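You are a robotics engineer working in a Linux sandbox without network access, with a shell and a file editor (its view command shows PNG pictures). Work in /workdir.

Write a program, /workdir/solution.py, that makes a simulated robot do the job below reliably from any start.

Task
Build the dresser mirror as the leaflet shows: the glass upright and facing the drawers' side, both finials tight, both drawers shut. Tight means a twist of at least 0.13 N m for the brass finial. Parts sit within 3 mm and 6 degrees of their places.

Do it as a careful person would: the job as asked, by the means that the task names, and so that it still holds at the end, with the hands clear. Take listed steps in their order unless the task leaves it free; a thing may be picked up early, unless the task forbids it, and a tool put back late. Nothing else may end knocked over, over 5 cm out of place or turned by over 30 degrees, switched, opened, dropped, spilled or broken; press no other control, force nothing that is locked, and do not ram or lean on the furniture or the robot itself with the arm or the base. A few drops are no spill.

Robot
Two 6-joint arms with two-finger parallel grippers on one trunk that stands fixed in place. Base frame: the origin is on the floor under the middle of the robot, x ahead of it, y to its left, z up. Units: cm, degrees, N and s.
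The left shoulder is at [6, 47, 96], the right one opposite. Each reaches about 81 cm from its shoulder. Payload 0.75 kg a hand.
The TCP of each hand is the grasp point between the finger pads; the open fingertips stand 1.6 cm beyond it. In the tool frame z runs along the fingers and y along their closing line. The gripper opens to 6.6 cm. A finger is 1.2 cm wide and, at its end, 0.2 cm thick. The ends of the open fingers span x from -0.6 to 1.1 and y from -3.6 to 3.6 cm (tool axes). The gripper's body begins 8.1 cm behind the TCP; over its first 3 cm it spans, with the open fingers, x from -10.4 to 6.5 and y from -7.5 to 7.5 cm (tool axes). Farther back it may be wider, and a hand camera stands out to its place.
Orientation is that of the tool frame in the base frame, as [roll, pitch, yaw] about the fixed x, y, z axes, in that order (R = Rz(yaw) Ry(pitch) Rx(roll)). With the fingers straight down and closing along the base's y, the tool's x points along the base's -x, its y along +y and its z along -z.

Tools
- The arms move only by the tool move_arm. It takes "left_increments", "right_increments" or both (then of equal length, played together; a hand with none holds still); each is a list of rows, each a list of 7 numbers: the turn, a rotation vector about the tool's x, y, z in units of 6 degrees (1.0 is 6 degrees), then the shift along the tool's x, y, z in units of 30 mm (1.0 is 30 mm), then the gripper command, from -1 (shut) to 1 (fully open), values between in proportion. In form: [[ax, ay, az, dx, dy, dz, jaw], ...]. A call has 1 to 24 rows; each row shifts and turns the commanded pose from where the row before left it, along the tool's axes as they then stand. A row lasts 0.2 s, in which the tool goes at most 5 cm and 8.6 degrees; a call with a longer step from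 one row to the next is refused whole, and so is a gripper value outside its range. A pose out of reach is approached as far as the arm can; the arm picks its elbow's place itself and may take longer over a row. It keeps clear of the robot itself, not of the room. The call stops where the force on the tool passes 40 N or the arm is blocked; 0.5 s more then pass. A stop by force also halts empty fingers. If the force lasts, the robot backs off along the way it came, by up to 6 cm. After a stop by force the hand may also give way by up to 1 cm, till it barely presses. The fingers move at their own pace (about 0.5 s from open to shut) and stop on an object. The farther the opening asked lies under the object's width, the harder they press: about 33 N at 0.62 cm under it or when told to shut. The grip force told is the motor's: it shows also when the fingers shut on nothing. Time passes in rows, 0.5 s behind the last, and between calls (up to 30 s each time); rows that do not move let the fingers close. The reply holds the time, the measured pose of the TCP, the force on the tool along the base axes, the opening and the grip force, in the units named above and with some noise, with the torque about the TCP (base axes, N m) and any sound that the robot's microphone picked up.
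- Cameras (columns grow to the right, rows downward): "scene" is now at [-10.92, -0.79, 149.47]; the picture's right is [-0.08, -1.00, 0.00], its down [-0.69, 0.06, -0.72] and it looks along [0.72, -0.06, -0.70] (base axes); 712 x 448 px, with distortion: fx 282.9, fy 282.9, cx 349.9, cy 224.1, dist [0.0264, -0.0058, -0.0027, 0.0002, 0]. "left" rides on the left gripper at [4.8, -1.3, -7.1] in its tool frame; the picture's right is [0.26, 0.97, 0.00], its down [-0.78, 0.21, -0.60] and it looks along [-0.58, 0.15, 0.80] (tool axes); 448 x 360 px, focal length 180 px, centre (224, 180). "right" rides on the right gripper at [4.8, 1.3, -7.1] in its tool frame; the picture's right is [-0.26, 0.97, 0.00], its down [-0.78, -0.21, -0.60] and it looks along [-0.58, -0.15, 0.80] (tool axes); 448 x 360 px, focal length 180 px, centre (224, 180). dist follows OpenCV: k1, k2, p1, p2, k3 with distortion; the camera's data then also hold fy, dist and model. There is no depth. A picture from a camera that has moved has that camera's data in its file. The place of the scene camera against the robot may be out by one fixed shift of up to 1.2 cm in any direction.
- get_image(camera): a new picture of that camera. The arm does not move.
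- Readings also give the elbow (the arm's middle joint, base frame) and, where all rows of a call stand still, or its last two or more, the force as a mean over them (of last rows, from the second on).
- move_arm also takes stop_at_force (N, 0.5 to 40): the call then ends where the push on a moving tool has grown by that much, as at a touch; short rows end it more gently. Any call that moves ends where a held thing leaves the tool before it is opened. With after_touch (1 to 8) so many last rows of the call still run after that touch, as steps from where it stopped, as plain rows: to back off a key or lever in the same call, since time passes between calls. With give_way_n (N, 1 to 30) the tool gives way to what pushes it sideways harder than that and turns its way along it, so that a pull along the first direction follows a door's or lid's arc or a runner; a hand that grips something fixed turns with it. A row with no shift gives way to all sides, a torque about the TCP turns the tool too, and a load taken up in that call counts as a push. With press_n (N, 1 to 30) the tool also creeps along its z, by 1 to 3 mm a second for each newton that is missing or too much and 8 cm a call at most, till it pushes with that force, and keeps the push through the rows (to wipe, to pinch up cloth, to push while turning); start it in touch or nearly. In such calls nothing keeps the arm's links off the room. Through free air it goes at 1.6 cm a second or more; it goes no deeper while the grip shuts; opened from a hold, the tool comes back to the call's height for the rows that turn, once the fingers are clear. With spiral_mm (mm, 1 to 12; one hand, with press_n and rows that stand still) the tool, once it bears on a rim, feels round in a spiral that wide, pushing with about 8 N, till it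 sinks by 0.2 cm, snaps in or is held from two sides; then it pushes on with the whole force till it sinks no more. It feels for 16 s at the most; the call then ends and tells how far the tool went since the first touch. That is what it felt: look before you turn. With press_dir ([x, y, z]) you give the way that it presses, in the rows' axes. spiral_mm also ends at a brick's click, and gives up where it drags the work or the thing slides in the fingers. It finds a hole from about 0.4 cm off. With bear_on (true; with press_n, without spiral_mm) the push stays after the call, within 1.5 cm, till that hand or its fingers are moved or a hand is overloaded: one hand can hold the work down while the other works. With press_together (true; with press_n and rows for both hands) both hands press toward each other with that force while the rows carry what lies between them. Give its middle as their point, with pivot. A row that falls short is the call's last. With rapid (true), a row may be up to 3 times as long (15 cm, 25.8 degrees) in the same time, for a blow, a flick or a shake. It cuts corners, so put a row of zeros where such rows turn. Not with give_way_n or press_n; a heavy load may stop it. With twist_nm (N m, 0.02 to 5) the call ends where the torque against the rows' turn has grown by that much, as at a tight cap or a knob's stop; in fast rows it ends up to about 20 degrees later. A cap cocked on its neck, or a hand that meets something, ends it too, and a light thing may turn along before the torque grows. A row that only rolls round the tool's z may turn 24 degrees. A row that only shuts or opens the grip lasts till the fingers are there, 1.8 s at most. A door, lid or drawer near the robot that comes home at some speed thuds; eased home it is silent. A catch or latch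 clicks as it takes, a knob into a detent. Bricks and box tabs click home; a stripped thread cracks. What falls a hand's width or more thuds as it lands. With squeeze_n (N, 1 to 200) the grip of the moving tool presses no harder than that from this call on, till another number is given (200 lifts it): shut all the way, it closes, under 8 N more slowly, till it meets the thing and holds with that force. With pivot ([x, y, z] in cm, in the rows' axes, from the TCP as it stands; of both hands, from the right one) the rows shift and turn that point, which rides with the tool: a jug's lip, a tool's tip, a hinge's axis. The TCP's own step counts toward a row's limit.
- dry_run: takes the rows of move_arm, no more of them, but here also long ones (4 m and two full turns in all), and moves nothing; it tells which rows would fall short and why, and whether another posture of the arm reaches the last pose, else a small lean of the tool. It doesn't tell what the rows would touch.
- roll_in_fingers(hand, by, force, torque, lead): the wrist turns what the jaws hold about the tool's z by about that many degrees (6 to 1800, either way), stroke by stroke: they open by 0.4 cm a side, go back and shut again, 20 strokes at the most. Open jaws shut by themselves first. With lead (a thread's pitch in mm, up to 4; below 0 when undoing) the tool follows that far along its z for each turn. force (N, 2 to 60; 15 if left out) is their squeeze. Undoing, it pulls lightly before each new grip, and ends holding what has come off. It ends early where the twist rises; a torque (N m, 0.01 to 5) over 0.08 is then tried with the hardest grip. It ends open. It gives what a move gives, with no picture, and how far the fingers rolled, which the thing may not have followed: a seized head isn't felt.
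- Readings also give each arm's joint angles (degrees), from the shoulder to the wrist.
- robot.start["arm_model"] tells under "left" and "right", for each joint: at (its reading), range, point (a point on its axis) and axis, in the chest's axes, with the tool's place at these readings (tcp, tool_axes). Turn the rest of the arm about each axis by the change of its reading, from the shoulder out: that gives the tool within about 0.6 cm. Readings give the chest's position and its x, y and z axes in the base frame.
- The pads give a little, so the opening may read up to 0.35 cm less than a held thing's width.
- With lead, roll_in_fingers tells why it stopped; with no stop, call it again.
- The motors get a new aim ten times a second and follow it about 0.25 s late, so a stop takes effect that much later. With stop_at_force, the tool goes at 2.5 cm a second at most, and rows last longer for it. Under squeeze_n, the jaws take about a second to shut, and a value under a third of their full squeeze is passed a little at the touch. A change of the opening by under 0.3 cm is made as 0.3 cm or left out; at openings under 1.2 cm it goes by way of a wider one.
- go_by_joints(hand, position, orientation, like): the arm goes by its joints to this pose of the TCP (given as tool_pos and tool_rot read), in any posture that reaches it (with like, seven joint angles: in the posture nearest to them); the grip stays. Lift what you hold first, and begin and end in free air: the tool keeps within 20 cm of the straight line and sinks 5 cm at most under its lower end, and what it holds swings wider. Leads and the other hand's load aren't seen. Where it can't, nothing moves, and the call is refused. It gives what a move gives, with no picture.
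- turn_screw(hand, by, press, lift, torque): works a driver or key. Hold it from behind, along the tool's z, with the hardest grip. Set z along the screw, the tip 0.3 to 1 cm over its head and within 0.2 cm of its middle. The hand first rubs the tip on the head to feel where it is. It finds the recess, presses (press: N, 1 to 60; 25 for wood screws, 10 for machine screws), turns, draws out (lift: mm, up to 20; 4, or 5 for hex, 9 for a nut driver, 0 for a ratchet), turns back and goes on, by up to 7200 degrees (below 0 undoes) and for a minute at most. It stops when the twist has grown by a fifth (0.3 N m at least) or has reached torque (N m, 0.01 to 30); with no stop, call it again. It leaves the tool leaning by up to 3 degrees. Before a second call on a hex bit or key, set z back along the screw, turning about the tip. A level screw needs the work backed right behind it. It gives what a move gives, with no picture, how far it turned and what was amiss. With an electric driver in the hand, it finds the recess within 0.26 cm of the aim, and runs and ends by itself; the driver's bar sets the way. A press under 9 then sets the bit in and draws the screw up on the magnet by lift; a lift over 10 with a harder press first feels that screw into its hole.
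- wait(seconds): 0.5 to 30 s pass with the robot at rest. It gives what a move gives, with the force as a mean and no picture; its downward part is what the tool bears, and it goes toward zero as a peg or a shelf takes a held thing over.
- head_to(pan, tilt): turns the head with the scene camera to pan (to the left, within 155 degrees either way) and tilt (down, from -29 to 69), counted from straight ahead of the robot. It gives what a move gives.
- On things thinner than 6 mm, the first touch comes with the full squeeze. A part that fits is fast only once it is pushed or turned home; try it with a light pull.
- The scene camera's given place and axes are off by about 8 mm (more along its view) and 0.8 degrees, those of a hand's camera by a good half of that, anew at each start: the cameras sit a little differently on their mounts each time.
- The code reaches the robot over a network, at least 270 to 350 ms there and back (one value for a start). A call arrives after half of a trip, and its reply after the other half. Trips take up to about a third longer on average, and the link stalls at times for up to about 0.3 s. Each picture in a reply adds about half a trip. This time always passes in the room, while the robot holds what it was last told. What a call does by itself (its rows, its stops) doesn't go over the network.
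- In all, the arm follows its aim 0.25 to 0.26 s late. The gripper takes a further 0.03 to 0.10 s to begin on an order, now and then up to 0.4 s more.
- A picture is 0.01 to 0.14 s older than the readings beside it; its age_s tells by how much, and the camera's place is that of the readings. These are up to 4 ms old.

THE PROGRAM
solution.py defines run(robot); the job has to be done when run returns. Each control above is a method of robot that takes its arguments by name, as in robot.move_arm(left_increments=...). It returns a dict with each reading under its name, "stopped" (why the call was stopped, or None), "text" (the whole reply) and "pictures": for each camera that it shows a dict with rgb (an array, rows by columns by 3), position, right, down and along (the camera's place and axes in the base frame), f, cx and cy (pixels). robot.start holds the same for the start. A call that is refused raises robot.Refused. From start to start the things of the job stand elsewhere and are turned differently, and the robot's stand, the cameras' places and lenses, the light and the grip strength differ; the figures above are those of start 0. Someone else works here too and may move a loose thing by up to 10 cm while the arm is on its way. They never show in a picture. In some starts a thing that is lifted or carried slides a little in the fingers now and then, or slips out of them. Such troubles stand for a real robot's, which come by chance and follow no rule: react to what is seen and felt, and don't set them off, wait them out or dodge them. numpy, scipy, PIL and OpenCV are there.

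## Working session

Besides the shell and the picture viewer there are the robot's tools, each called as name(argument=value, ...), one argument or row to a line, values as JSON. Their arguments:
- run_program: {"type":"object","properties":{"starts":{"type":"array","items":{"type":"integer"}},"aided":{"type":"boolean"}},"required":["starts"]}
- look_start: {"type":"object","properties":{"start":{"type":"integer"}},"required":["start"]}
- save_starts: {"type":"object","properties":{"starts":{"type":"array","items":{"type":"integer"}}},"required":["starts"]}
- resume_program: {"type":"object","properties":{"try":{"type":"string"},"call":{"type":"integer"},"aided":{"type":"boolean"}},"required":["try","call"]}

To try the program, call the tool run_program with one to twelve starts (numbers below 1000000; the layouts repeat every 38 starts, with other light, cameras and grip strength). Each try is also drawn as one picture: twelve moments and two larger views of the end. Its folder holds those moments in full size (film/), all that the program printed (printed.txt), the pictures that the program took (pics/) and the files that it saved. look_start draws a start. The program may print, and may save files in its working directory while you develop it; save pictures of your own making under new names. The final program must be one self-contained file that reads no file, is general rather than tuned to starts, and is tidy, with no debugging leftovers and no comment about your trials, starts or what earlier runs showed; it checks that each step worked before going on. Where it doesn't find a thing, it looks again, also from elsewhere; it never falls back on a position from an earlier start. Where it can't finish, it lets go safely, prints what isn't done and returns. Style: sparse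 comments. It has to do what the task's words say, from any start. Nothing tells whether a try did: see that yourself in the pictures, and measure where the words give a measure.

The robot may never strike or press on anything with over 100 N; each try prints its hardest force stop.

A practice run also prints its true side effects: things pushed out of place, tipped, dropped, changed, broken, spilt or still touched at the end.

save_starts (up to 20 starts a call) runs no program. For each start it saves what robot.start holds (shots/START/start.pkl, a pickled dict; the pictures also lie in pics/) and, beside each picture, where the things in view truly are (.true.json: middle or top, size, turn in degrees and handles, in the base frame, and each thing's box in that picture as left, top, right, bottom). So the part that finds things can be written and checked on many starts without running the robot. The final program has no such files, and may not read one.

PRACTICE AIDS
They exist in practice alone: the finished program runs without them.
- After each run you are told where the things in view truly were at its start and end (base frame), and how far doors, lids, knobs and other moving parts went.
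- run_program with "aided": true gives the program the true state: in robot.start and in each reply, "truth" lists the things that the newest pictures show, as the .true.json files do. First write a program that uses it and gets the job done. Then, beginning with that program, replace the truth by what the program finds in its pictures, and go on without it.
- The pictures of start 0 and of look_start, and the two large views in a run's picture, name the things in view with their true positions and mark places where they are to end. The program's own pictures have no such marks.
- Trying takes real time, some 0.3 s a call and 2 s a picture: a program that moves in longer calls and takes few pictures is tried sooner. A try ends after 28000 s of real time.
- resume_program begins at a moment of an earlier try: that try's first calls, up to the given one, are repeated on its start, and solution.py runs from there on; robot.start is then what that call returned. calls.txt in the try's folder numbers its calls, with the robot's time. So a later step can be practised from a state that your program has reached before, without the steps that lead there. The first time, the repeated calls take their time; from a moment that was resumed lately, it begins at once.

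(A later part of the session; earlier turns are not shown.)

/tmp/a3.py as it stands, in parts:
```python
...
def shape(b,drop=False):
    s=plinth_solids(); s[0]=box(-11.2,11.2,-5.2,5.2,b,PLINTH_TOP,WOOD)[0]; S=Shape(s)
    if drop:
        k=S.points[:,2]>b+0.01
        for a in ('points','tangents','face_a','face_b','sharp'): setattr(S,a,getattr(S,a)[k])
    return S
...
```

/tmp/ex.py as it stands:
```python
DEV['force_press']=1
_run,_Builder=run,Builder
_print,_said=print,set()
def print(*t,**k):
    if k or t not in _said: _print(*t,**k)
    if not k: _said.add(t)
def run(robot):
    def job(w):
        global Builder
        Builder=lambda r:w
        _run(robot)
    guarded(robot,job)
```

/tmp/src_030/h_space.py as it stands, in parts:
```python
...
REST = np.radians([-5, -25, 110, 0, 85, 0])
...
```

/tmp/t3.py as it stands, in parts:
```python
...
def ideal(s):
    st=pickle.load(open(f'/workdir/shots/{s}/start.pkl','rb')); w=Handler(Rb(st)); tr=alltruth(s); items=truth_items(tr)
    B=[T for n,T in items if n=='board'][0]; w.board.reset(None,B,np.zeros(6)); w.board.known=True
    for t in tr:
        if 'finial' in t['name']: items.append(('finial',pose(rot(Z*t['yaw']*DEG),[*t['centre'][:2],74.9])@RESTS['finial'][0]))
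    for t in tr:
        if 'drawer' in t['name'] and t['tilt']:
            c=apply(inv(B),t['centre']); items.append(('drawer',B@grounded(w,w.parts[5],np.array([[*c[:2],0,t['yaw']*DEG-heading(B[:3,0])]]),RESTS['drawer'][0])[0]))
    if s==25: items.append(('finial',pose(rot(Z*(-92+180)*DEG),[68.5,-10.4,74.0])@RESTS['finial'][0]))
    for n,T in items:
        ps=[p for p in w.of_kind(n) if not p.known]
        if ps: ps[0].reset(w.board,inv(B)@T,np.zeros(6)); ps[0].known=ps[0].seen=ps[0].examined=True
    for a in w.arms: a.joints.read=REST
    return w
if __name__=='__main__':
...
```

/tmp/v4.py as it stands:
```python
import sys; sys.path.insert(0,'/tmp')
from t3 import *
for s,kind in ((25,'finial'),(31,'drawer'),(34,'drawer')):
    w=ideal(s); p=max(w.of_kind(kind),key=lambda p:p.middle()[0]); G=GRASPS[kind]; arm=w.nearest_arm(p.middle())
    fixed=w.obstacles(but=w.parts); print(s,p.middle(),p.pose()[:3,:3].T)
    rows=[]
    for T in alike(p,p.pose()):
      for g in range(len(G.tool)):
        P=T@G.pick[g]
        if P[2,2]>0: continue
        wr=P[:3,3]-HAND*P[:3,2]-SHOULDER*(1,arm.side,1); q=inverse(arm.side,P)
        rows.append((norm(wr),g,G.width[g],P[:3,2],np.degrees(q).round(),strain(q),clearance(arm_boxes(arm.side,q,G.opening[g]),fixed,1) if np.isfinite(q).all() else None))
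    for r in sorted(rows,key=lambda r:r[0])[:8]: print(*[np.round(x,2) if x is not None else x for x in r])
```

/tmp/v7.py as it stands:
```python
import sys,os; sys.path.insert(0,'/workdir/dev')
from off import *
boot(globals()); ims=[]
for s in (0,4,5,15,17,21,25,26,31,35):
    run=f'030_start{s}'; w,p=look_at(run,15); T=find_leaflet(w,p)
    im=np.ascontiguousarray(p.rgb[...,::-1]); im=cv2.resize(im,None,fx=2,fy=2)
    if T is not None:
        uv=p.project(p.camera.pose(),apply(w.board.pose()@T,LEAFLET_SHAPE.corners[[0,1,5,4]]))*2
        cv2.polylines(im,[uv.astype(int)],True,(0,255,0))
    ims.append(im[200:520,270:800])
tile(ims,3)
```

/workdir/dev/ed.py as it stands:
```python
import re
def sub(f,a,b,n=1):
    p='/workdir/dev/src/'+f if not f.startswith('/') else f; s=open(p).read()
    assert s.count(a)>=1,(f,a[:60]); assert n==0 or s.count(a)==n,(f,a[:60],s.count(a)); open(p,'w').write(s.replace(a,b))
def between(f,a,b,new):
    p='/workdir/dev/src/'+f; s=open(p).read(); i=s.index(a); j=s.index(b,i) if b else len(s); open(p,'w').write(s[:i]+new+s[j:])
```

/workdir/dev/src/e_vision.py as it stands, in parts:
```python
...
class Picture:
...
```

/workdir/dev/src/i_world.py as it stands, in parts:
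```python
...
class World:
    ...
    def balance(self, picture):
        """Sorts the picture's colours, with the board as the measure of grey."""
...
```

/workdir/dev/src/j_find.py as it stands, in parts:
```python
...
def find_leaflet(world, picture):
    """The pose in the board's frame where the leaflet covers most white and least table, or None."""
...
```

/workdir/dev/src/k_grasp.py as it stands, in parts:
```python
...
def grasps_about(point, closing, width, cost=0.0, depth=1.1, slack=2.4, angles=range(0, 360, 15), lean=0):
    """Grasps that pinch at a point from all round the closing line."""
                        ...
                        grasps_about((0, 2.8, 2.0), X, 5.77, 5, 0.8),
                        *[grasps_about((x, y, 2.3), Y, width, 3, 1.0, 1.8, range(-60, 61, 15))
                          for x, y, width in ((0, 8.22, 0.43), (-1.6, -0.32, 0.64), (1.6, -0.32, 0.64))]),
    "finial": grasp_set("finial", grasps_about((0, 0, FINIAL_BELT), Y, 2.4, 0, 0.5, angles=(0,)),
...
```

View /tmp/m.png

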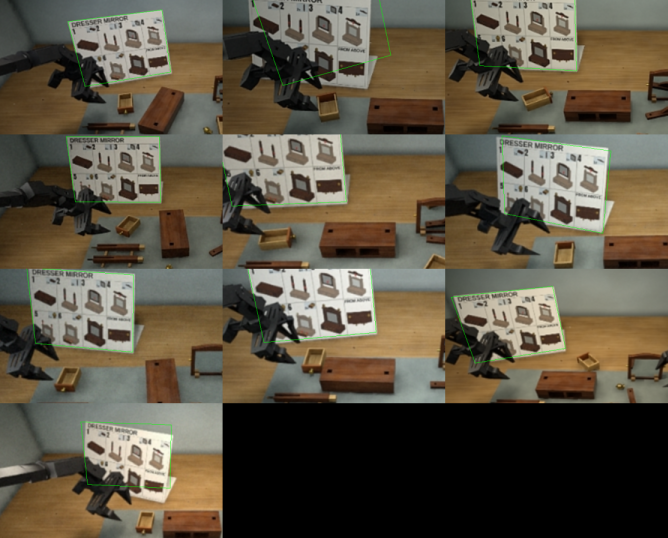

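```bash
cd /workdir/dev; python3 - <<'E'
from ed import *
between('j_find.py','        def spread(mask, width)','        self.gain = picture.hues','''        def enlarged(values):
            return np.kron(values.reshape(uv.shape[1:]), np.ones((3, 3), np.uint8))[:picture.height, :picture.width]

        def spread(mask, width):
            return cv2.dilate(enlarged(mask), np.ones((width, width))) > 0

        self.depth = enlarged(depth)
''')
E
OMP_NUM_THREADS=1 python3 /tmp/v7.py && python3 -c "
import cv2; im=cv2.imread('/tmp/m.png'); cv2.imwrite('/tmp/m.png',cv2.resize(im,None,fx=.6,fy=.6,interpolation=cv2.INTER_AREA))"
```

```text
[15] leaflet [-21.34  27.11  -0.9    0.22] 4809.1770263018825
[15] leaflet [-34.15  22.09  -0.9   -0.  ] 5796.907529106593
[15] leaflet [-31.5   29.03  -0.9   -0.01] 4800.83333941559
[15] leaflet [-30.01  26.49  -0.9    0.01] 5182.641418118054
[15] leaflet [-28.2   26.01  -0.9    0.06] 7125.2793811913425
[15] leaflet [-33.35  23.25  -0.9   -0.21] 8727.098367205588
[15] leaflet [-25.72  27.74  -0.9   -0.14] 7302.475488282955
[15] leaflet [-25.14  26.8   -0.9    0.15] 6361.507984099547
[15] leaflet [-33.95  25.43  -0.9    0.17] 4176.9837581404445
[15] leaflet [-30.49  25.9   -0.9   -0.14] 3418.733457750338
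```

View /tmp/m.png

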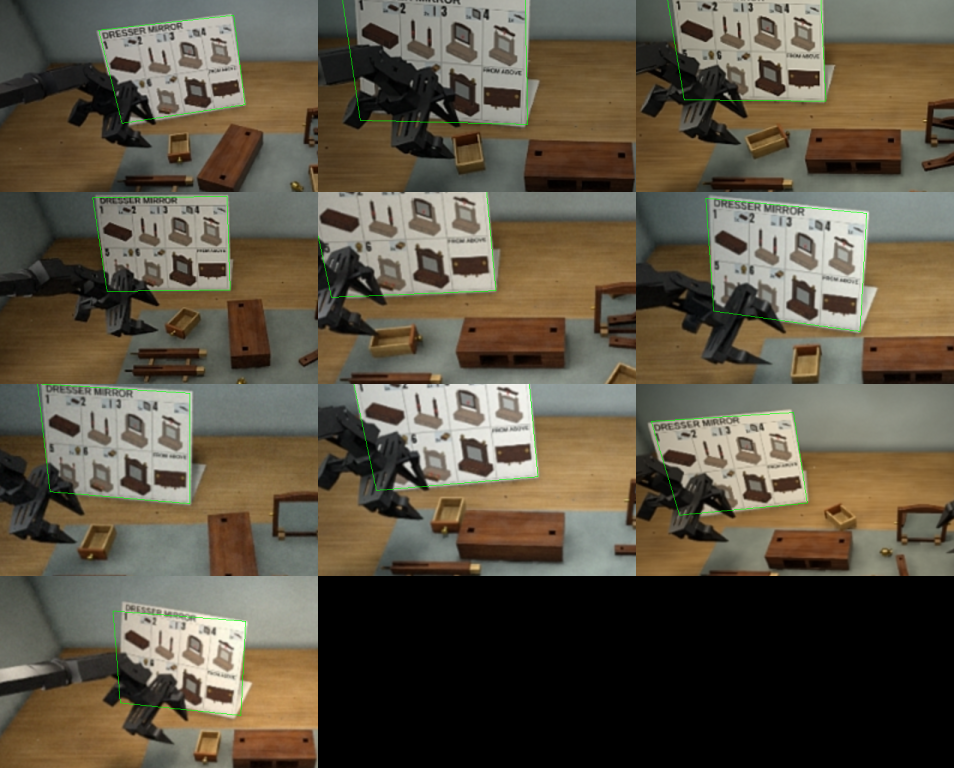

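```bash
cd /workdir/dev; python3 - <<'E'
from ed import *
sub('k_grasp.py','''                        *[grasps_about((x, y, 2.3), Y, width, 3, 1.0, 1.8, range(-60, 61, 15))
                          for x, y, width in ((0, 8.22, 0.43), (-1.6, -0.32, 0.64), (1.6, -0.32, 0.64))]),''','''                        *[grasps_about((x, y, z), Y, width, cost, depth, 1.8, range(-50, 51, 10)) for x in (-0.9, 0, 0.9)
                          for y, z, width, cost, depth in ((8.22, 2.4, 0.43, 3, 1.2), (-0.32, 3.0, 0.64, 5, 1.5))]),''')
sub('/workdir/dev/t3.py',"    for a in w.arms: a.joints.read=REST\n","""    p=Picture(st['pictures']['scene']); p.camera=w.head; w.head.mean=p.told; w.balance(p); w.leaflet=find_leaflet(w,p)
    for a in w.arms: a.joints.read=REST
""")
E
cp t3.py /tmp/t3.py; OMP_NUM_THREADS=1 python3 /tmp/v4.py;  OMP_NUM_THREADS=1 python3 /tmp/t6.py 25 31 34
```

```text
import 1.4466280937194824 {'plinth': 56, 'upright': 266, 'mirror': 460, 'rail': 104, 'drawer': 137, 'finial': 82}
[0] leaflet [-24.01  26.38  -0.9   -0.05] 3267.665437276522
25 [ 68.5 -10.4  75.2] [[ 0.    0.    1.  ]
 [-1.    0.03  0.  ]
 [-0.03 -1.    0.  ]]
58.37 59 3.7 [ 0.95 -0.03 -0.31] [ 41.  77.  42. -96.  41. 115.] inf -3.1
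58.38 54 3.7 [ 0.93 -0.03 -0.36] [ 41.  77.  42. -92.  40. -69.] inf -6.88
58.38 58 3.7 [ 0.95 -0.03 -0.31] [ 41.  78.  42. -97.  41. -64.] inf -7.02
58.4 57 3.7 [ 0.97 -0.03 -0.26] [  41.   78.   42. -101.   43.  119.] inf -3.54
58.4 55 3.7 [ 0.93 -0.03 -0.36] [ 41.  76.  42. -91.  39. 110.] inf -3.55
58.44 56 3.7 [ 0.91 -0.03 -0.41] [ 41.  76.  42. -86.  38. -75.] inf -6.17
58.44 56 3.7 [ 0.97 -0.03 -0.26] [  41.   79.   42. -102.   43.  -60.] inf -6.16
58.5 55 3.7 [ 0.98 -0.03 -0.21] [  42.   80.   41. -106.   44.  123.] inf -3.96
[0] leaflet [-37.16  25.56  -0.9    0.23] 3910.293734671081
31 [66.47 15.89 76.25] [[-0.63  0.78  0.06]
 [-0.77 -0.63  0.06]
 [ 0.09 -0.    1.  ]]
55.53 99 0.43 [ 0.34 -0.5  -0.8 ] [ 26.  58.  58.  31.  35. 135.] 0.09 1.0
55.97 100 0.43 [ 0.34 -0.5  -0.8 ] [ 26.  58.  56.  30.  36. -44.] 0.13 1.0
58.06 118 0.43 [ 0.24 -0.39 -0.89] [ 27.  62.  44.  18.  51. -31.] 0.49 1.0
58.38 97 0.43 [ 0.24 -0.39 -0.89] [ 27.  64.  42.  17.  52. 149.] 0.7 1.0
58.88 98 0.43 [ 0.24 -0.39 -0.89] [ 27.  65.  39.  17.  54. -30.] 1.03 1.0
60.73 135 0.64 [ 0.24 -0.39 -0.89] [nan nan nan nan nan nan] inf None
60.74 116 0.43 [ 0.13 -0.26 -0.96] [nan nan nan nan nan nan] inf None
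61.19 136 0.64 [ 0.24 -0.39 -0.89] [nan nan nan nan nan nan] inf None
[0] leaflet [-45.08  21.57  -0.9   -0.16] 676.1807836307454
34 [66.59 20.1  76.31] [[-0.48  0.87  0.05]
 [-0.87 -0.48  0.08]
 [ 0.09  0.    1.  ]]
54.67 99 0.43 [ 0.24 -0.56 -0.79] [ 19.  56.  62.  42.  43. 113.] 0.02 1.0
55.03 100 0.43 [ 0.24 -0.56 -0.79] [ 20.  56.  61.  41.  44. -65.] 0.03 1.0
56.81 118 0.43 [ 0.16 -0.44 -0.88] [ 21.  58.  52.  26.  54. -51.] 0.13 1.0
57.08 97 0.43 [ 0.16 -0.44 -0.88] [ 21.  59.  50.  26.  54. 129.] 0.21 1.0
57.5 98 0.43 [ 0.16 -0.44 -0.88] [ 21.  60.  48.  25.  55. -50.] 0.29 1.0
57.51 53 0.4 [ 0.55  0.34 -0.76] [ 34.  64.  48. -44.  58.  82.] 0.64 1.0
57.88 43 0.4 [ 0.55  0.34 -0.76] [ 33.  65.  46. -43.  58.  81.] 0.83 1.0
57.95 33 0.4 [ 0.55  0.34 -0.76] [ 33.  65.  45. -44.  58. -99.] 0.94 0.96
import 1.6015257835388184 {'plinth': 56, 'upright': 266, 'mirror': 460, 'rail': 104, 'drawer': 137, 'finial': 82}
25 9 BAD rail L 0 4.0 t0.0 > | drawer R 0 5.3 t0.7 > | finial R 5 4.8 t0.8 > | SLIDE l | up L 94 6.7 t0.7 > | up R 92 1.4 t1.4 | up L 140 1.1 t1.0 | mirror R 326 0.7 t0.6 | rail L 4 0.0 t0.0 | finial R 2 0.0 t0.0 lean0 | finial [ 68.5 -10.4  75.2] tinf give 0.0 | FAIL | finial [ 68.5 -10.4  75.2] tinf give 0.0 | FAIL | finial [ 68.5 -10.4  75.2] tinf give 0.0 | FAIL | finial [ 68.5 -10.4  75.2] tinf give 0.0 | FAIL | drawer R 0 1.0 t0.7 | drawer L 1 6.1 t0.7 > | drawer L 0 1.5 t0.7 22s
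31 9 OK rail R 0 4.0 t0.0 > | drawer L 0 5.3 t0.7 > | finial L 4 5.4 t1.4 > | SLIDE l | up L 93 6.7 t0.7 > | up R 92 1.4 t1.4 | up L 140 1.0 t1.0 | mirror R 169 0.1 t0.1 | rail R 6 0.0 t0.0 | finial R 10 0.6 t0.6 lean0 | finial L 2 0.0 t0.0 lean0 | drawer L 0 1.0 t0.7 | drawer L 99 8.6 t3.1 > | drawer L 0 1.5 t0.7 9s
34 9 OK drawer L 0 5.3 t0.7 > | finial L 10 5.8 t0.6 > | rail R 36 5.3 t1.3 > | SLIDE l | up L 94 6.7 t0.7 > | up R 92 1.4 t1.4 | up L 94 7.2 t0.7 > | up L 140 1.9 t1.9 | mirror R 324 0.6 t0.6 | rail R 6 0.0 t0.0 | finial R 11 1.2 t1.2 lean0 | finial L 10 0.6 t0.6 lean0 | drawer L 0 1.0 t0.7 | drawer L 53 7.6 t2.1 > | drawer L 0 1.5 t0.7 9s
```

```bash
cd /workdir/dev; ls; wc -l src/*; cat mk.sh res.sh ex10.py
```

```text
avg.py
base0.py
cal.py
ed.py
ex1.py
ex10.py
ex11.py
ex12.py
ex13.py
ex2.py
ex3.py
ex4.py
ex5.py
ex6.py
ex7.py
ex8.py
ex9.py
fitdev.py
fpar.json
hooks.py
kin.py
lg
lib.py
mk.sh
mont.py
mounts.npy
off.py
par.json
par.py
res.sh
sheet.py
src
t3.py
t6.py
tries.py
trk.py
zoom.py
zp.py
   129 src/a_geometry.py
   100 src/b_solids.py
    83 src/c_parts.py
    74 src/d_robot.py
   132 src/e_vision.py
   205 src/f_belief.py
   167 src/g_arm.py
   142 src/h_space.py
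   181 src/i_world.py
   257 src/j_find.py
   153 src/k_grasp.py
   286 src/m_skills.py
    86 src/n_plinth.py
   460 src/p_build.py
  2455 total
#!/bin/sh
cd /workdir/dev; cat src/*.py hooks.py "$@" > ../solution.py; python3 -m py_compile ../solution.py && echo built; date
#!/bin/sh
# res.sh run n ex.py : build with that checkpoint embedded
cd /workdir/dev
python3 - "$1" "$2" > /tmp/state.py <<'P'
import sys,base64,zlib
b=open(f'/workdir/runs/{sys.argv[1]}/ck{int(sys.argv[2]):04d}.pkl','rb').read()
print("import base64,zlib\nSTATE=pickle.loads(zlib.decompress(base64.b64decode(%r)))"%base64.b64encode(zlib.compress(b)))
P
cat src/*.py hooks.py /tmp/state.py "$3" > ../solution.py; python3 -m py_compile ../solution.py && echo built; date
_run,_Builder=run,Builder
_print,_said=print,set()
def print(*t,**k):
    if k or t not in _said: _print(*t,**k)
    if not k: _said.add(t)
def run(robot):
    def job(w):
        global Builder
        Builder=lambda r:w
        _run(robot)
    guarded(robot,job)
```

```bash
cd /workdir/dev/src; cat a_geometry.py b_solids.py c_parts.py d_robot.py
```

```text
"""Builds the dresser mirror: uprights, mirror, crest rail, finials, drawers.

Parts are found by fitting solid models to the edges in the pictures. One Kalman filter holds the
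parts' poses together with the errors of the arms and cameras. Units: cm, N, radians.
"""
import collections
import contextlib
import itertools
import math

import cv2
import numpy as np
from scipy import ndimage
from scipy.sparse import csgraph
from scipy.spatial.transform import Rotation

DEG = math.pi / 180
X, Y, Z = np.eye(3)


# ---------------------------------------------------------------- geometry

def norm(v):
    return float(np.linalg.norm(v))


def unit(v):
    return np.asarray(v, float) / norm(v)


def rot(v):
    return cv2.Rodrigues(np.asarray(v, float))[0]


def rotvec(R):
    return Rotation.from_matrix(R).as_rotvec()


def pose(R=None, p=(0, 0, 0)):
    T = np.eye(4)
    if R is not None:
        T[:3, :3] = R
    T[:3, 3] = p
    return T


def shift(x=0.0, y=0.0, z=0.0):
    return pose(None, (x, y, z))


def turn(axis, angle):
    return pose(rot(np.asarray(axis, float) * angle))


def inv(T):
    out = np.zeros(T.shape)
    out[..., :3, :3] = np.swapaxes(T[..., :3, :3], -1, -2)
    out[..., :3, 3:] = -out[..., :3, :3] @ T[..., :3, 3:]
    out[..., 3, 3] = 1
    return out


def apply(T, points):
    """One point or an array of points under one pose or an array of poses."""
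    points = np.asarray(points, float)
    offset = T[..., :3, 3] if points.ndim == 1 else T[..., None, :3, 3]
    return points @ np.swapaxes(T[..., :3, :3], -1, -2) + offset


def frame(z, x):
    """Rotation with the given z axis and its x axis as near to x as can be."""
    z = unit(z)
    x = unit(np.asarray(x, float) - z * np.dot(x, z))
    return np.column_stack([x, np.cross(z, x), z])


def nudged(T, d):
    """T shifted by d[:3] and turned about its own origin by d[3:], both along the outer axes."""
    return pose(rot(d[3:]) @ T[:3, :3], T[:3, 3] + d[:3])


def gap(A, B):
    """The nudge that takes A to B."""
    return np.concatenate([B[:3, 3] - A[:3, 3], rotvec(B[:3, :3] @ A[:3, :3].T)])


def blend(A, B, t):
    return nudged(A, gap(A, B) * t)


def angle_between(a, b):
    return math.acos(np.clip(np.dot(unit(a), unit(b)), -1, 1))


def heading(v):
    return math.atan2(v[1], v[0])


def wrap(a):
    return (a + math.pi) % (2 * math.pi) - math.pi


def skew(v):
    return np.array([[0, -v[2], v[1]], [v[2], 0, -v[0]], [-v[1], v[0], 0]])


def adjoint(T):
    """Maps a small shift and turn along T's own axes to a twist about the base's origin."""
    R = T[:3, :3]
    return np.block([[R, skew(T[:3, 3]) @ R], [np.zeros((3, 3)), R]])


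def spins(axis, angles):
    """Poses that turn about axis number 0, 1 or 2 by each of the angles."""
    angles = np.asarray(angles, float)
    T = np.tile(np.eye(4), angles.shape + (1, 1))
    i, j = (axis + 1) % 3, (axis + 2) % 3
    T[..., i, i] = T[..., j, j] = np.cos(angles)
    T[..., j, i] = np.sin(angles)
    T[..., i, j] = -T[..., j, i]
    return T


def shifts(points):
    T = np.tile(np.eye(4), np.shape(points)[:-1] + (1, 1))
    T[..., :3, 3] = points
    return T




# ---------------------------------------------------------------- solid models

NOTHING, WOOD, PALE, BRASS, BOARD, TABLE, HOLE, GLASS, ROBOT, PAPER = range(10)


class Solid:
    """Convex body between two matching rings of corners."""

    def __init__(self, a, b, material):
        a, b = np.asarray(a, float), np.asarray(b, float)
        n = len(a)
        self.material = material
        self.corners = np.vstack([a, b])
        self.centre = self.corners.mean(0)
        self.radius = np.linalg.norm(self.corners - self.centre, axis=1).max()
        a2, b2 = np.roll(a, -1, 0), np.roll(b, -1, 0)
        normals = np.vstack([np.cross(a2 - b, b2 - a), np.cross(a, a2).sum(0), np.cross(b, b2).sum(0)])
        normals /= np.linalg.norm(normals, axis=1, keepdims=True)
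        anchors = np.vstack([(a + a2 + b + b2) / 4, a[:1], b[:1]])
        self.normals = normals * np.sign(((anchors - self.centre) * normals).sum(1))[:, None]
        self.offsets = (self.normals * anchors).sum(1)
        self.edges = [e for i in range(n) for e in
                      ((a[i], b[i], i, (i - 1) % n), (a[i], a2[i], i, n), (b[i], b2[i], i, n + 1))]


def box(x0, x1, y0, y1, z0, z1, material, taper=0.0):
    def ring(z, d):
        return [(x0 + d, y0 + d, z), (x1 - d, y0 + d, z), (x1 - d, y1 - d, z), (x0 + d, y1 - d, z)]
    return [Solid(ring(z0, 0), ring(z1, taper), material)]


def lathe(profile, material, at=np.eye(4), sides=16):
    t = np.arange(sides) * 2 * math.pi / sides
    rings = [apply(at, np.column_stack([r * np.cos(t), r * np.sin(t), np.full(sides, z)])) for z, r in profile]
    return [Solid(a, b, material) for a, b in zip(rings, rings[1:])]


def arch(half, thick, base, side, top, material):
    """Board standing in the xz plane whose top is a circular arc."""
    rise = top - side
    r = (half * half + rise * rise) / (2 * rise)
    outline = [(x, top - r + math.sqrt(r * r - x * x)) for x in np.linspace(-half, half, 11)]
    outline += [(half, base), (-half, base)]
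    return [Solid(*[[(x, y, z) for x, z in outline] for y in (-thick / 2, thick / 2)], material)]


class Shape:
    """Solids with points strung along their edges, except those at or under a height where shadow hides them."""

    def __init__(self, solids, spacing=0.2, shaded=-np.inf):
        self.solids = solids
        self.corners = np.vstack([s.corners for s in solids])
        self.low, self.high = self.corners.min(0), self.corners.max(0)
        rows = []
        for s in solids:
            for p, q, f, g in s.edges:
                n = max(1, round(norm(q - p) / spacing + 0.013))
                t = (np.arange(n)[:, None] + 0.5) / n
                rest = np.concatenate([unit(q - p), s.normals[f], s.normals[g]])
                rows.append(np.hstack([p + t * (q - p), np.tile(rest, (n, 1))]))
        rows = np.vstack(rows)
        self.points, self.tangents, self.face_a, self.face_b = np.split(rows[rows[:, 2] > shaded + 0.01], 4, axis=1)
        self.sharp = (self.face_a * self.face_b).sum(1) < 0.8

    def outline(self, eye):
        """Indices of the points on creases or on the silhouette, as seen from eye."""
        a = ((eye - self.points) * self.face_a).sum(1) > 0
        b = ((eye - self.points) * self.face_b).sum(1) > 0
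        return np.flatnonzero((a != b) | (a & self.sharp))

    def depth_inside(self, points):
        """How far each point lies inside the shape; negative outside."""
        return np.max([(s.offsets - points @ s.normals.T).min(1) for s in self.solids], axis=0)


def cast(items, eye, rays):
    """Distance, material, normal and item number of what each unit ray from eye meets first."""
    n = len(rays)
    depth, material, normal, owner = np.full(n, 1e4), np.zeros(n, int), np.zeros((n, 3)), np.full(n, -1)
    for k, (shape, T) in enumerate(items):
        o, d = apply(inv(T), eye), rays @ T[:3, :3]
        for s in shape.solids:
            c = s.centre - o
            reach = c @ c - s.radius ** 2
            i = np.flatnonzero(d @ c > math.sqrt(reach)) if reach > 0 else np.arange(n)
            if not len(i):
                continue
            slope = d[i] @ s.normals.T
            slope[slope == 0] = 1e-12
            t = (s.offsets - s.normals @ o) / slope
            entering = np.where(slope < 0, t, -1e9)
            face = entering.argmax(1)
            near = entering[np.arange(len(i)), face]
            hit = (near > 0) & (near < np.where(slope > 0, t, 1e9).min(1)) & (near < depth[i])
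            i = i[hit]
            depth[i], material[i], owner[i] = near[hit], s.material, k
            normal[i] = s.normals[face[hit]] @ T[:3, :3].T
    return depth, material, normal, owner
# ---------------------------------------------------------------- the kit

PLINTH_TOP, UPRIGHT_LENGTH, TENON, STUD, RAIL_BASE = 5.8, 16.5, 2.0, 2.4, 1.1
MORTISE_X, MORTISE_Y, GROOVE_END, PIN_Z = 8.8, 1.2, 8.72, 7.38
DRAWER_X, DRAWER_Z, DRAWER_LENGTH, PLINTH_FRONT = 3.5, 1.5, 8.58, -5.2
FINIAL_BELT, PITCH, BOARD_THICKNESS = 2.1, 0.1, 0.9
BLOCKS = (25.03, 11.5)
BOTH = (-1, 1)


def plinth_solids():
    solids = box(-11.2, 11.2, -5.2, 5.2, 0.8, PLINTH_TOP, WOOD)
    for s in BOTH:
        x = s * MORTISE_X
        solids += box(x - 0.73, x + 0.73, MORTISE_Y - 0.73, MORTISE_Y + 0.73, 5.79, 5.805, HOLE)
        solids += box(s * 0.54, s * 6.46, -5.205, -5.19, 1.65, 4.78, HOLE)
    return solids


def upright_solids():
    """Origin at the tenon's shoulder, groove toward +x."""
    solids = box(-1.1, 1.1, -1, 1, 0, GROOVE_END, WOOD) + box(-1.1, 0.52, -1, 1, GROOVE_END, UPRIGHT_LENGTH, WOOD)
    for s in BOTH:
        solids += box(0.52, 1.1, s * 0.42, s, GROOVE_END, UPRIGHT_LENGTH, WOOD)
    solids += box(-0.73, 0.73, -0.73, 0.73, 0, -TENON, PALE, taper=0.05)
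    return solids + lathe([(UPRIGHT_LENGTH, 0.26), (UPRIGHT_LENGTH + STUD, 0.26)], BRASS, sides=12)


def mirror_solids():
    """Origin at the middle of the lower edge, glass toward -y."""
    solids = arch(6.02, 1.28, 11.95, 13.04, 14.2, WOOD) + box(-6.02, 6.02, -0.65, 0.65, 0.1, 1.26, WOOD)
    solids += box(-6.02, 6.02, -0.1, 0, 1.26, 11.95, GLASS) + box(-6.02, 6.02, 0, 0.1, 1.26, 11.95, GLASS)
    for s in BOTH:
        solids += box(s * 6.02, s * 7.19, -0.7, 0.7, 0, 13.18, WOOD)
        solids += lathe([(7.19, 0.26), (8.2, 0.26)], BRASS, shift(z=PIN_Z) @ turn(Y, s * 90 * DEG), 12)
    return solids


def rail_solids():
    solids = box(-10.4, 10.4, -1.2, 1.2, 0, RAIL_BASE, WOOD) + arch(4.91, 1.16, 1.05, RAIL_BASE, 3.6, WOOD)
    for s in BOTH:
        solids += lathe([(-0.005, 0.38), (RAIL_BASE + 0.005, 0.38)], HOLE, shift(s * MORTISE_X), 12)
    return solids


def drawer_solids():
    """Origin at the bottom behind the front panel, box toward +y; the back is bevelled."""
    half, low, high, back = 2.885, 0.1, 3.12, DRAWER_LENGTH - 0.15
    solids = box(-3.15, 3.15, -0.64, 0, 0, 3.48, WOOD) + box(-half, half, 0, back, low, 0.45, PALE)
    solids += box(-half, half, 8.0, back, 0.45, high, PALE)
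    for s in BOTH:
        solids += box(s * (half - 0.41), s * half, 0, 8.0, 0.45, high, PALE)
    solids.append(Solid(*[[(d - half, y, low + d), (half - d, y, low + d), (half - d, y, high - d), (d - half, y, high - d)]
                          for y, d in ((back, 0), (DRAWER_LENGTH, 0.15))], PALE))
    knob = [(0, 0.25), (0.45, 0.25), (1.05, 0.6), (1.48, 0.52)]
    return solids + lathe(knob, BRASS, shift(0, -0.6, 1.73) @ turn(X, 90 * DEG), 12)


def finial_solids():
    """Origin in the middle of the foot."""
    body = [(0, 0.9), (0.35, 0.9), (0.7, 0.6), (1.55, 1.2), (2.65, 1.2), (3.0, 0.75), (3.25, 0.25), (3.5, 0.35),
            (3.7, 0.12)]
    return lathe(body, BRASS, sides=20) + lathe([(-0.005, 0.28), (0.01, 0.28)], HOLE, sides=12)


def board_solids():
    """Origin in the middle of the top, x along it to the robot's right."""
    solids = box(-37, 37, -16, 16, -BOARD_THICKNESS, 0, BOARD)
    for x in (-29, -19):
        solids += box(x - 0.5, x + 0.5, -13, -2, 0, 0.8, PALE)
    for s, t in itertools.product(BOTH, BOTH):
        x = BLOCKS[0] + 5 * s
        solids += box(x - 0.8, x + 0.8, BLOCKS[1] + 0.75 * t, BLOCKS[1] + 1.96 * t, 0, 1.6, PALE)
    for x in (27, 33):
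        solids += lathe([(0, 0.27), (1.0, 0.27)], PALE, shift(x, -9), 12)
    return solids


SHAPES = {"plinth": Shape(plinth_solids(), shaded=0.8), "upright": Shape(upright_solids()),
          "mirror": Shape(mirror_solids()), "rail": Shape(rail_solids()), "drawer": Shape(drawer_solids()),
          "finial": Shape(finial_solids(), 0.1), "board": Shape(board_solids(), 0.3)}


# ---------------------------------------------------------------- the robot's build

SIDES = {"left": 1, "right": -1}
LOWER = np.radians([-175, -104, 2, -175, -105, -175])
UPPER = np.radians([175, 70, 178, 175, 126, 175])
SHOULDER, ELBOW, FOREARM, HAND = np.array([6.0, 47.0, 96.0]), np.array([5.955, 0, 30.0]), 30.0, 19.975
FLANGE = pose(rot(Y * 90 * DEG), (HAND, 0, 0))
FULL_OPENING = 6.6


def links(side, q):
    """Frames behind the six joints and the tool's frame, for one or many sets of joint angles."""
    q = np.moveaxis(np.asarray(q, float), -1, 0)
    steps = [shift(*SHOULDER * (1, side, 1)) @ spins(2, -side * q[0]), spins(1, q[1]),
             shift(*ELBOW) @ spins(1, q[2] - 90 * DEG), shift(FOREARM) @ spins(0, -side * q[3]),
             spins(1, q[4]), spins(0, -side * q[5]), FLANGE]
    return list(itertools.accumulate(steps, np.matmul))


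def forward(side, q):
    return links(side, q)[-1]


def inverse(side, T):
    """Joint angles with the wrist bent forward, for one or many tool poses; NaN where out of reach."""
    w = T[..., :3, 3] - HAND * T[..., :3, 2] - SHOULDER * (1, side, 1)
    yaw, out, up = np.arctan2(w[..., 1], w[..., 0]), np.hypot(w[..., 0], w[..., 1]), w[..., 2]
    upper, span = norm(ELBOW), np.hypot(out, up)
    cosine = (upper ** 2 + span ** 2 - FOREARM ** 2) / (2 * upper * span)
    lean = np.arctan2(out, up) - np.arccos(np.clip(cosine, -1, 1))
    slope = np.arctan2(out - upper * np.sin(lean), up - upper * np.cos(lean))
    shoulder = lean - math.atan2(ELBOW[0], ELBOW[2])
    M = inv(spins(2, yaw) @ spins(1, slope - 90 * DEG)) @ T @ inv(FLANGE)
    q = np.stack([-side * yaw, shoulder, slope - shoulder, -side * np.arctan2(M[..., 1, 0], -M[..., 2, 0]),
                  np.arccos(np.clip(M[..., 0, 0], -1, 1)), -side * np.arctan2(M[..., 0, 1], M[..., 0, 2])], axis=-1)
    return np.where((cosine < 1)[..., None], q, np.nan)


def screws(side, q):
    """Twist of the tool about the base's origin for each joint, as columns."""
    frames = links(side, q)
    axes = np.array([sign * T[:3, k] for T, k, sign in zip(frames, (2, 1, 1, 0, 1, 0), (-side, 1, 1, -side, 1, -side))])
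    return np.hstack([np.cross([T[:3, 3] for T in frames[:6]], axes), axes]).T


def posture_change(a, b):
    return np.abs(a - b) @ (1, 1, 1, 1, 1, 0.05)


def camera_mount(side):
    return pose(frame([-0.5765, 0.153 * side, 0.803], [0.256 * side, 0.9665, 0]), (4.84, -1.22 * side, -7.14))


def finger_shape(s):
    """The finger on side s of the tool's y, with the jaws shut."""
    tip = [(0.15, -0.11 * s, 1.94), (0.81, -0.11 * s, 1.65), (0.81, 0.01 * s, 1.65), (0.15, 0.01 * s, 1.94)]
    root = [(-1.82, 0.43 * s, -3.5), (1.83, 0.43 * s, -3.5), (1.83, 2.34 * s, -3.5), (-1.82, 2.34 * s, -3.5)]
    return Shape([Solid(tip, root, ROBOT)])


def knuckle_shape(s):
    side_view = [(-1.9, -3.2), (1.8, -3.2), (2.4, -4.4), (2.5, -5.2), (2.2, -8.1), (-2.4, -8.1), (-2.4, -5.4)]
    return Shape([Solid(*[[(x, s * y, z) for x, z in side_view] for y in (0.35, 2.7)], ROBOT)], 10)


FINGERS = {s: finger_shape(s) for s in BOTH}
KNUCKLES = {s: knuckle_shape(s) for s in BOTH}
HAND_BOXES = [(-2.7, 2.7, -7.5, 7.5, -11.1, -8.1), (2.7, 6.5, -3.2, 3.2, -10.5, -6.2),
              (-11.5, -2.7, -2.3, 2.3, -15, -9.0), (-2.7, 2.7, -2.7, 2.7, -22, -11.1)]
FOREARM_BOX, UPPER_ARM_BOX = (-32, 2, -3.5, 3.5, -3.5, 3.5), (-3, 8, -4, 4, -3, 33)
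HAND_SHAPE = Shape([s for b in HAND_BOXES for s in box(*b, ROBOT)], 10)
FOREARM_SHAPE = Shape(box(*FOREARM_BOX, ROBOT), 10)
```

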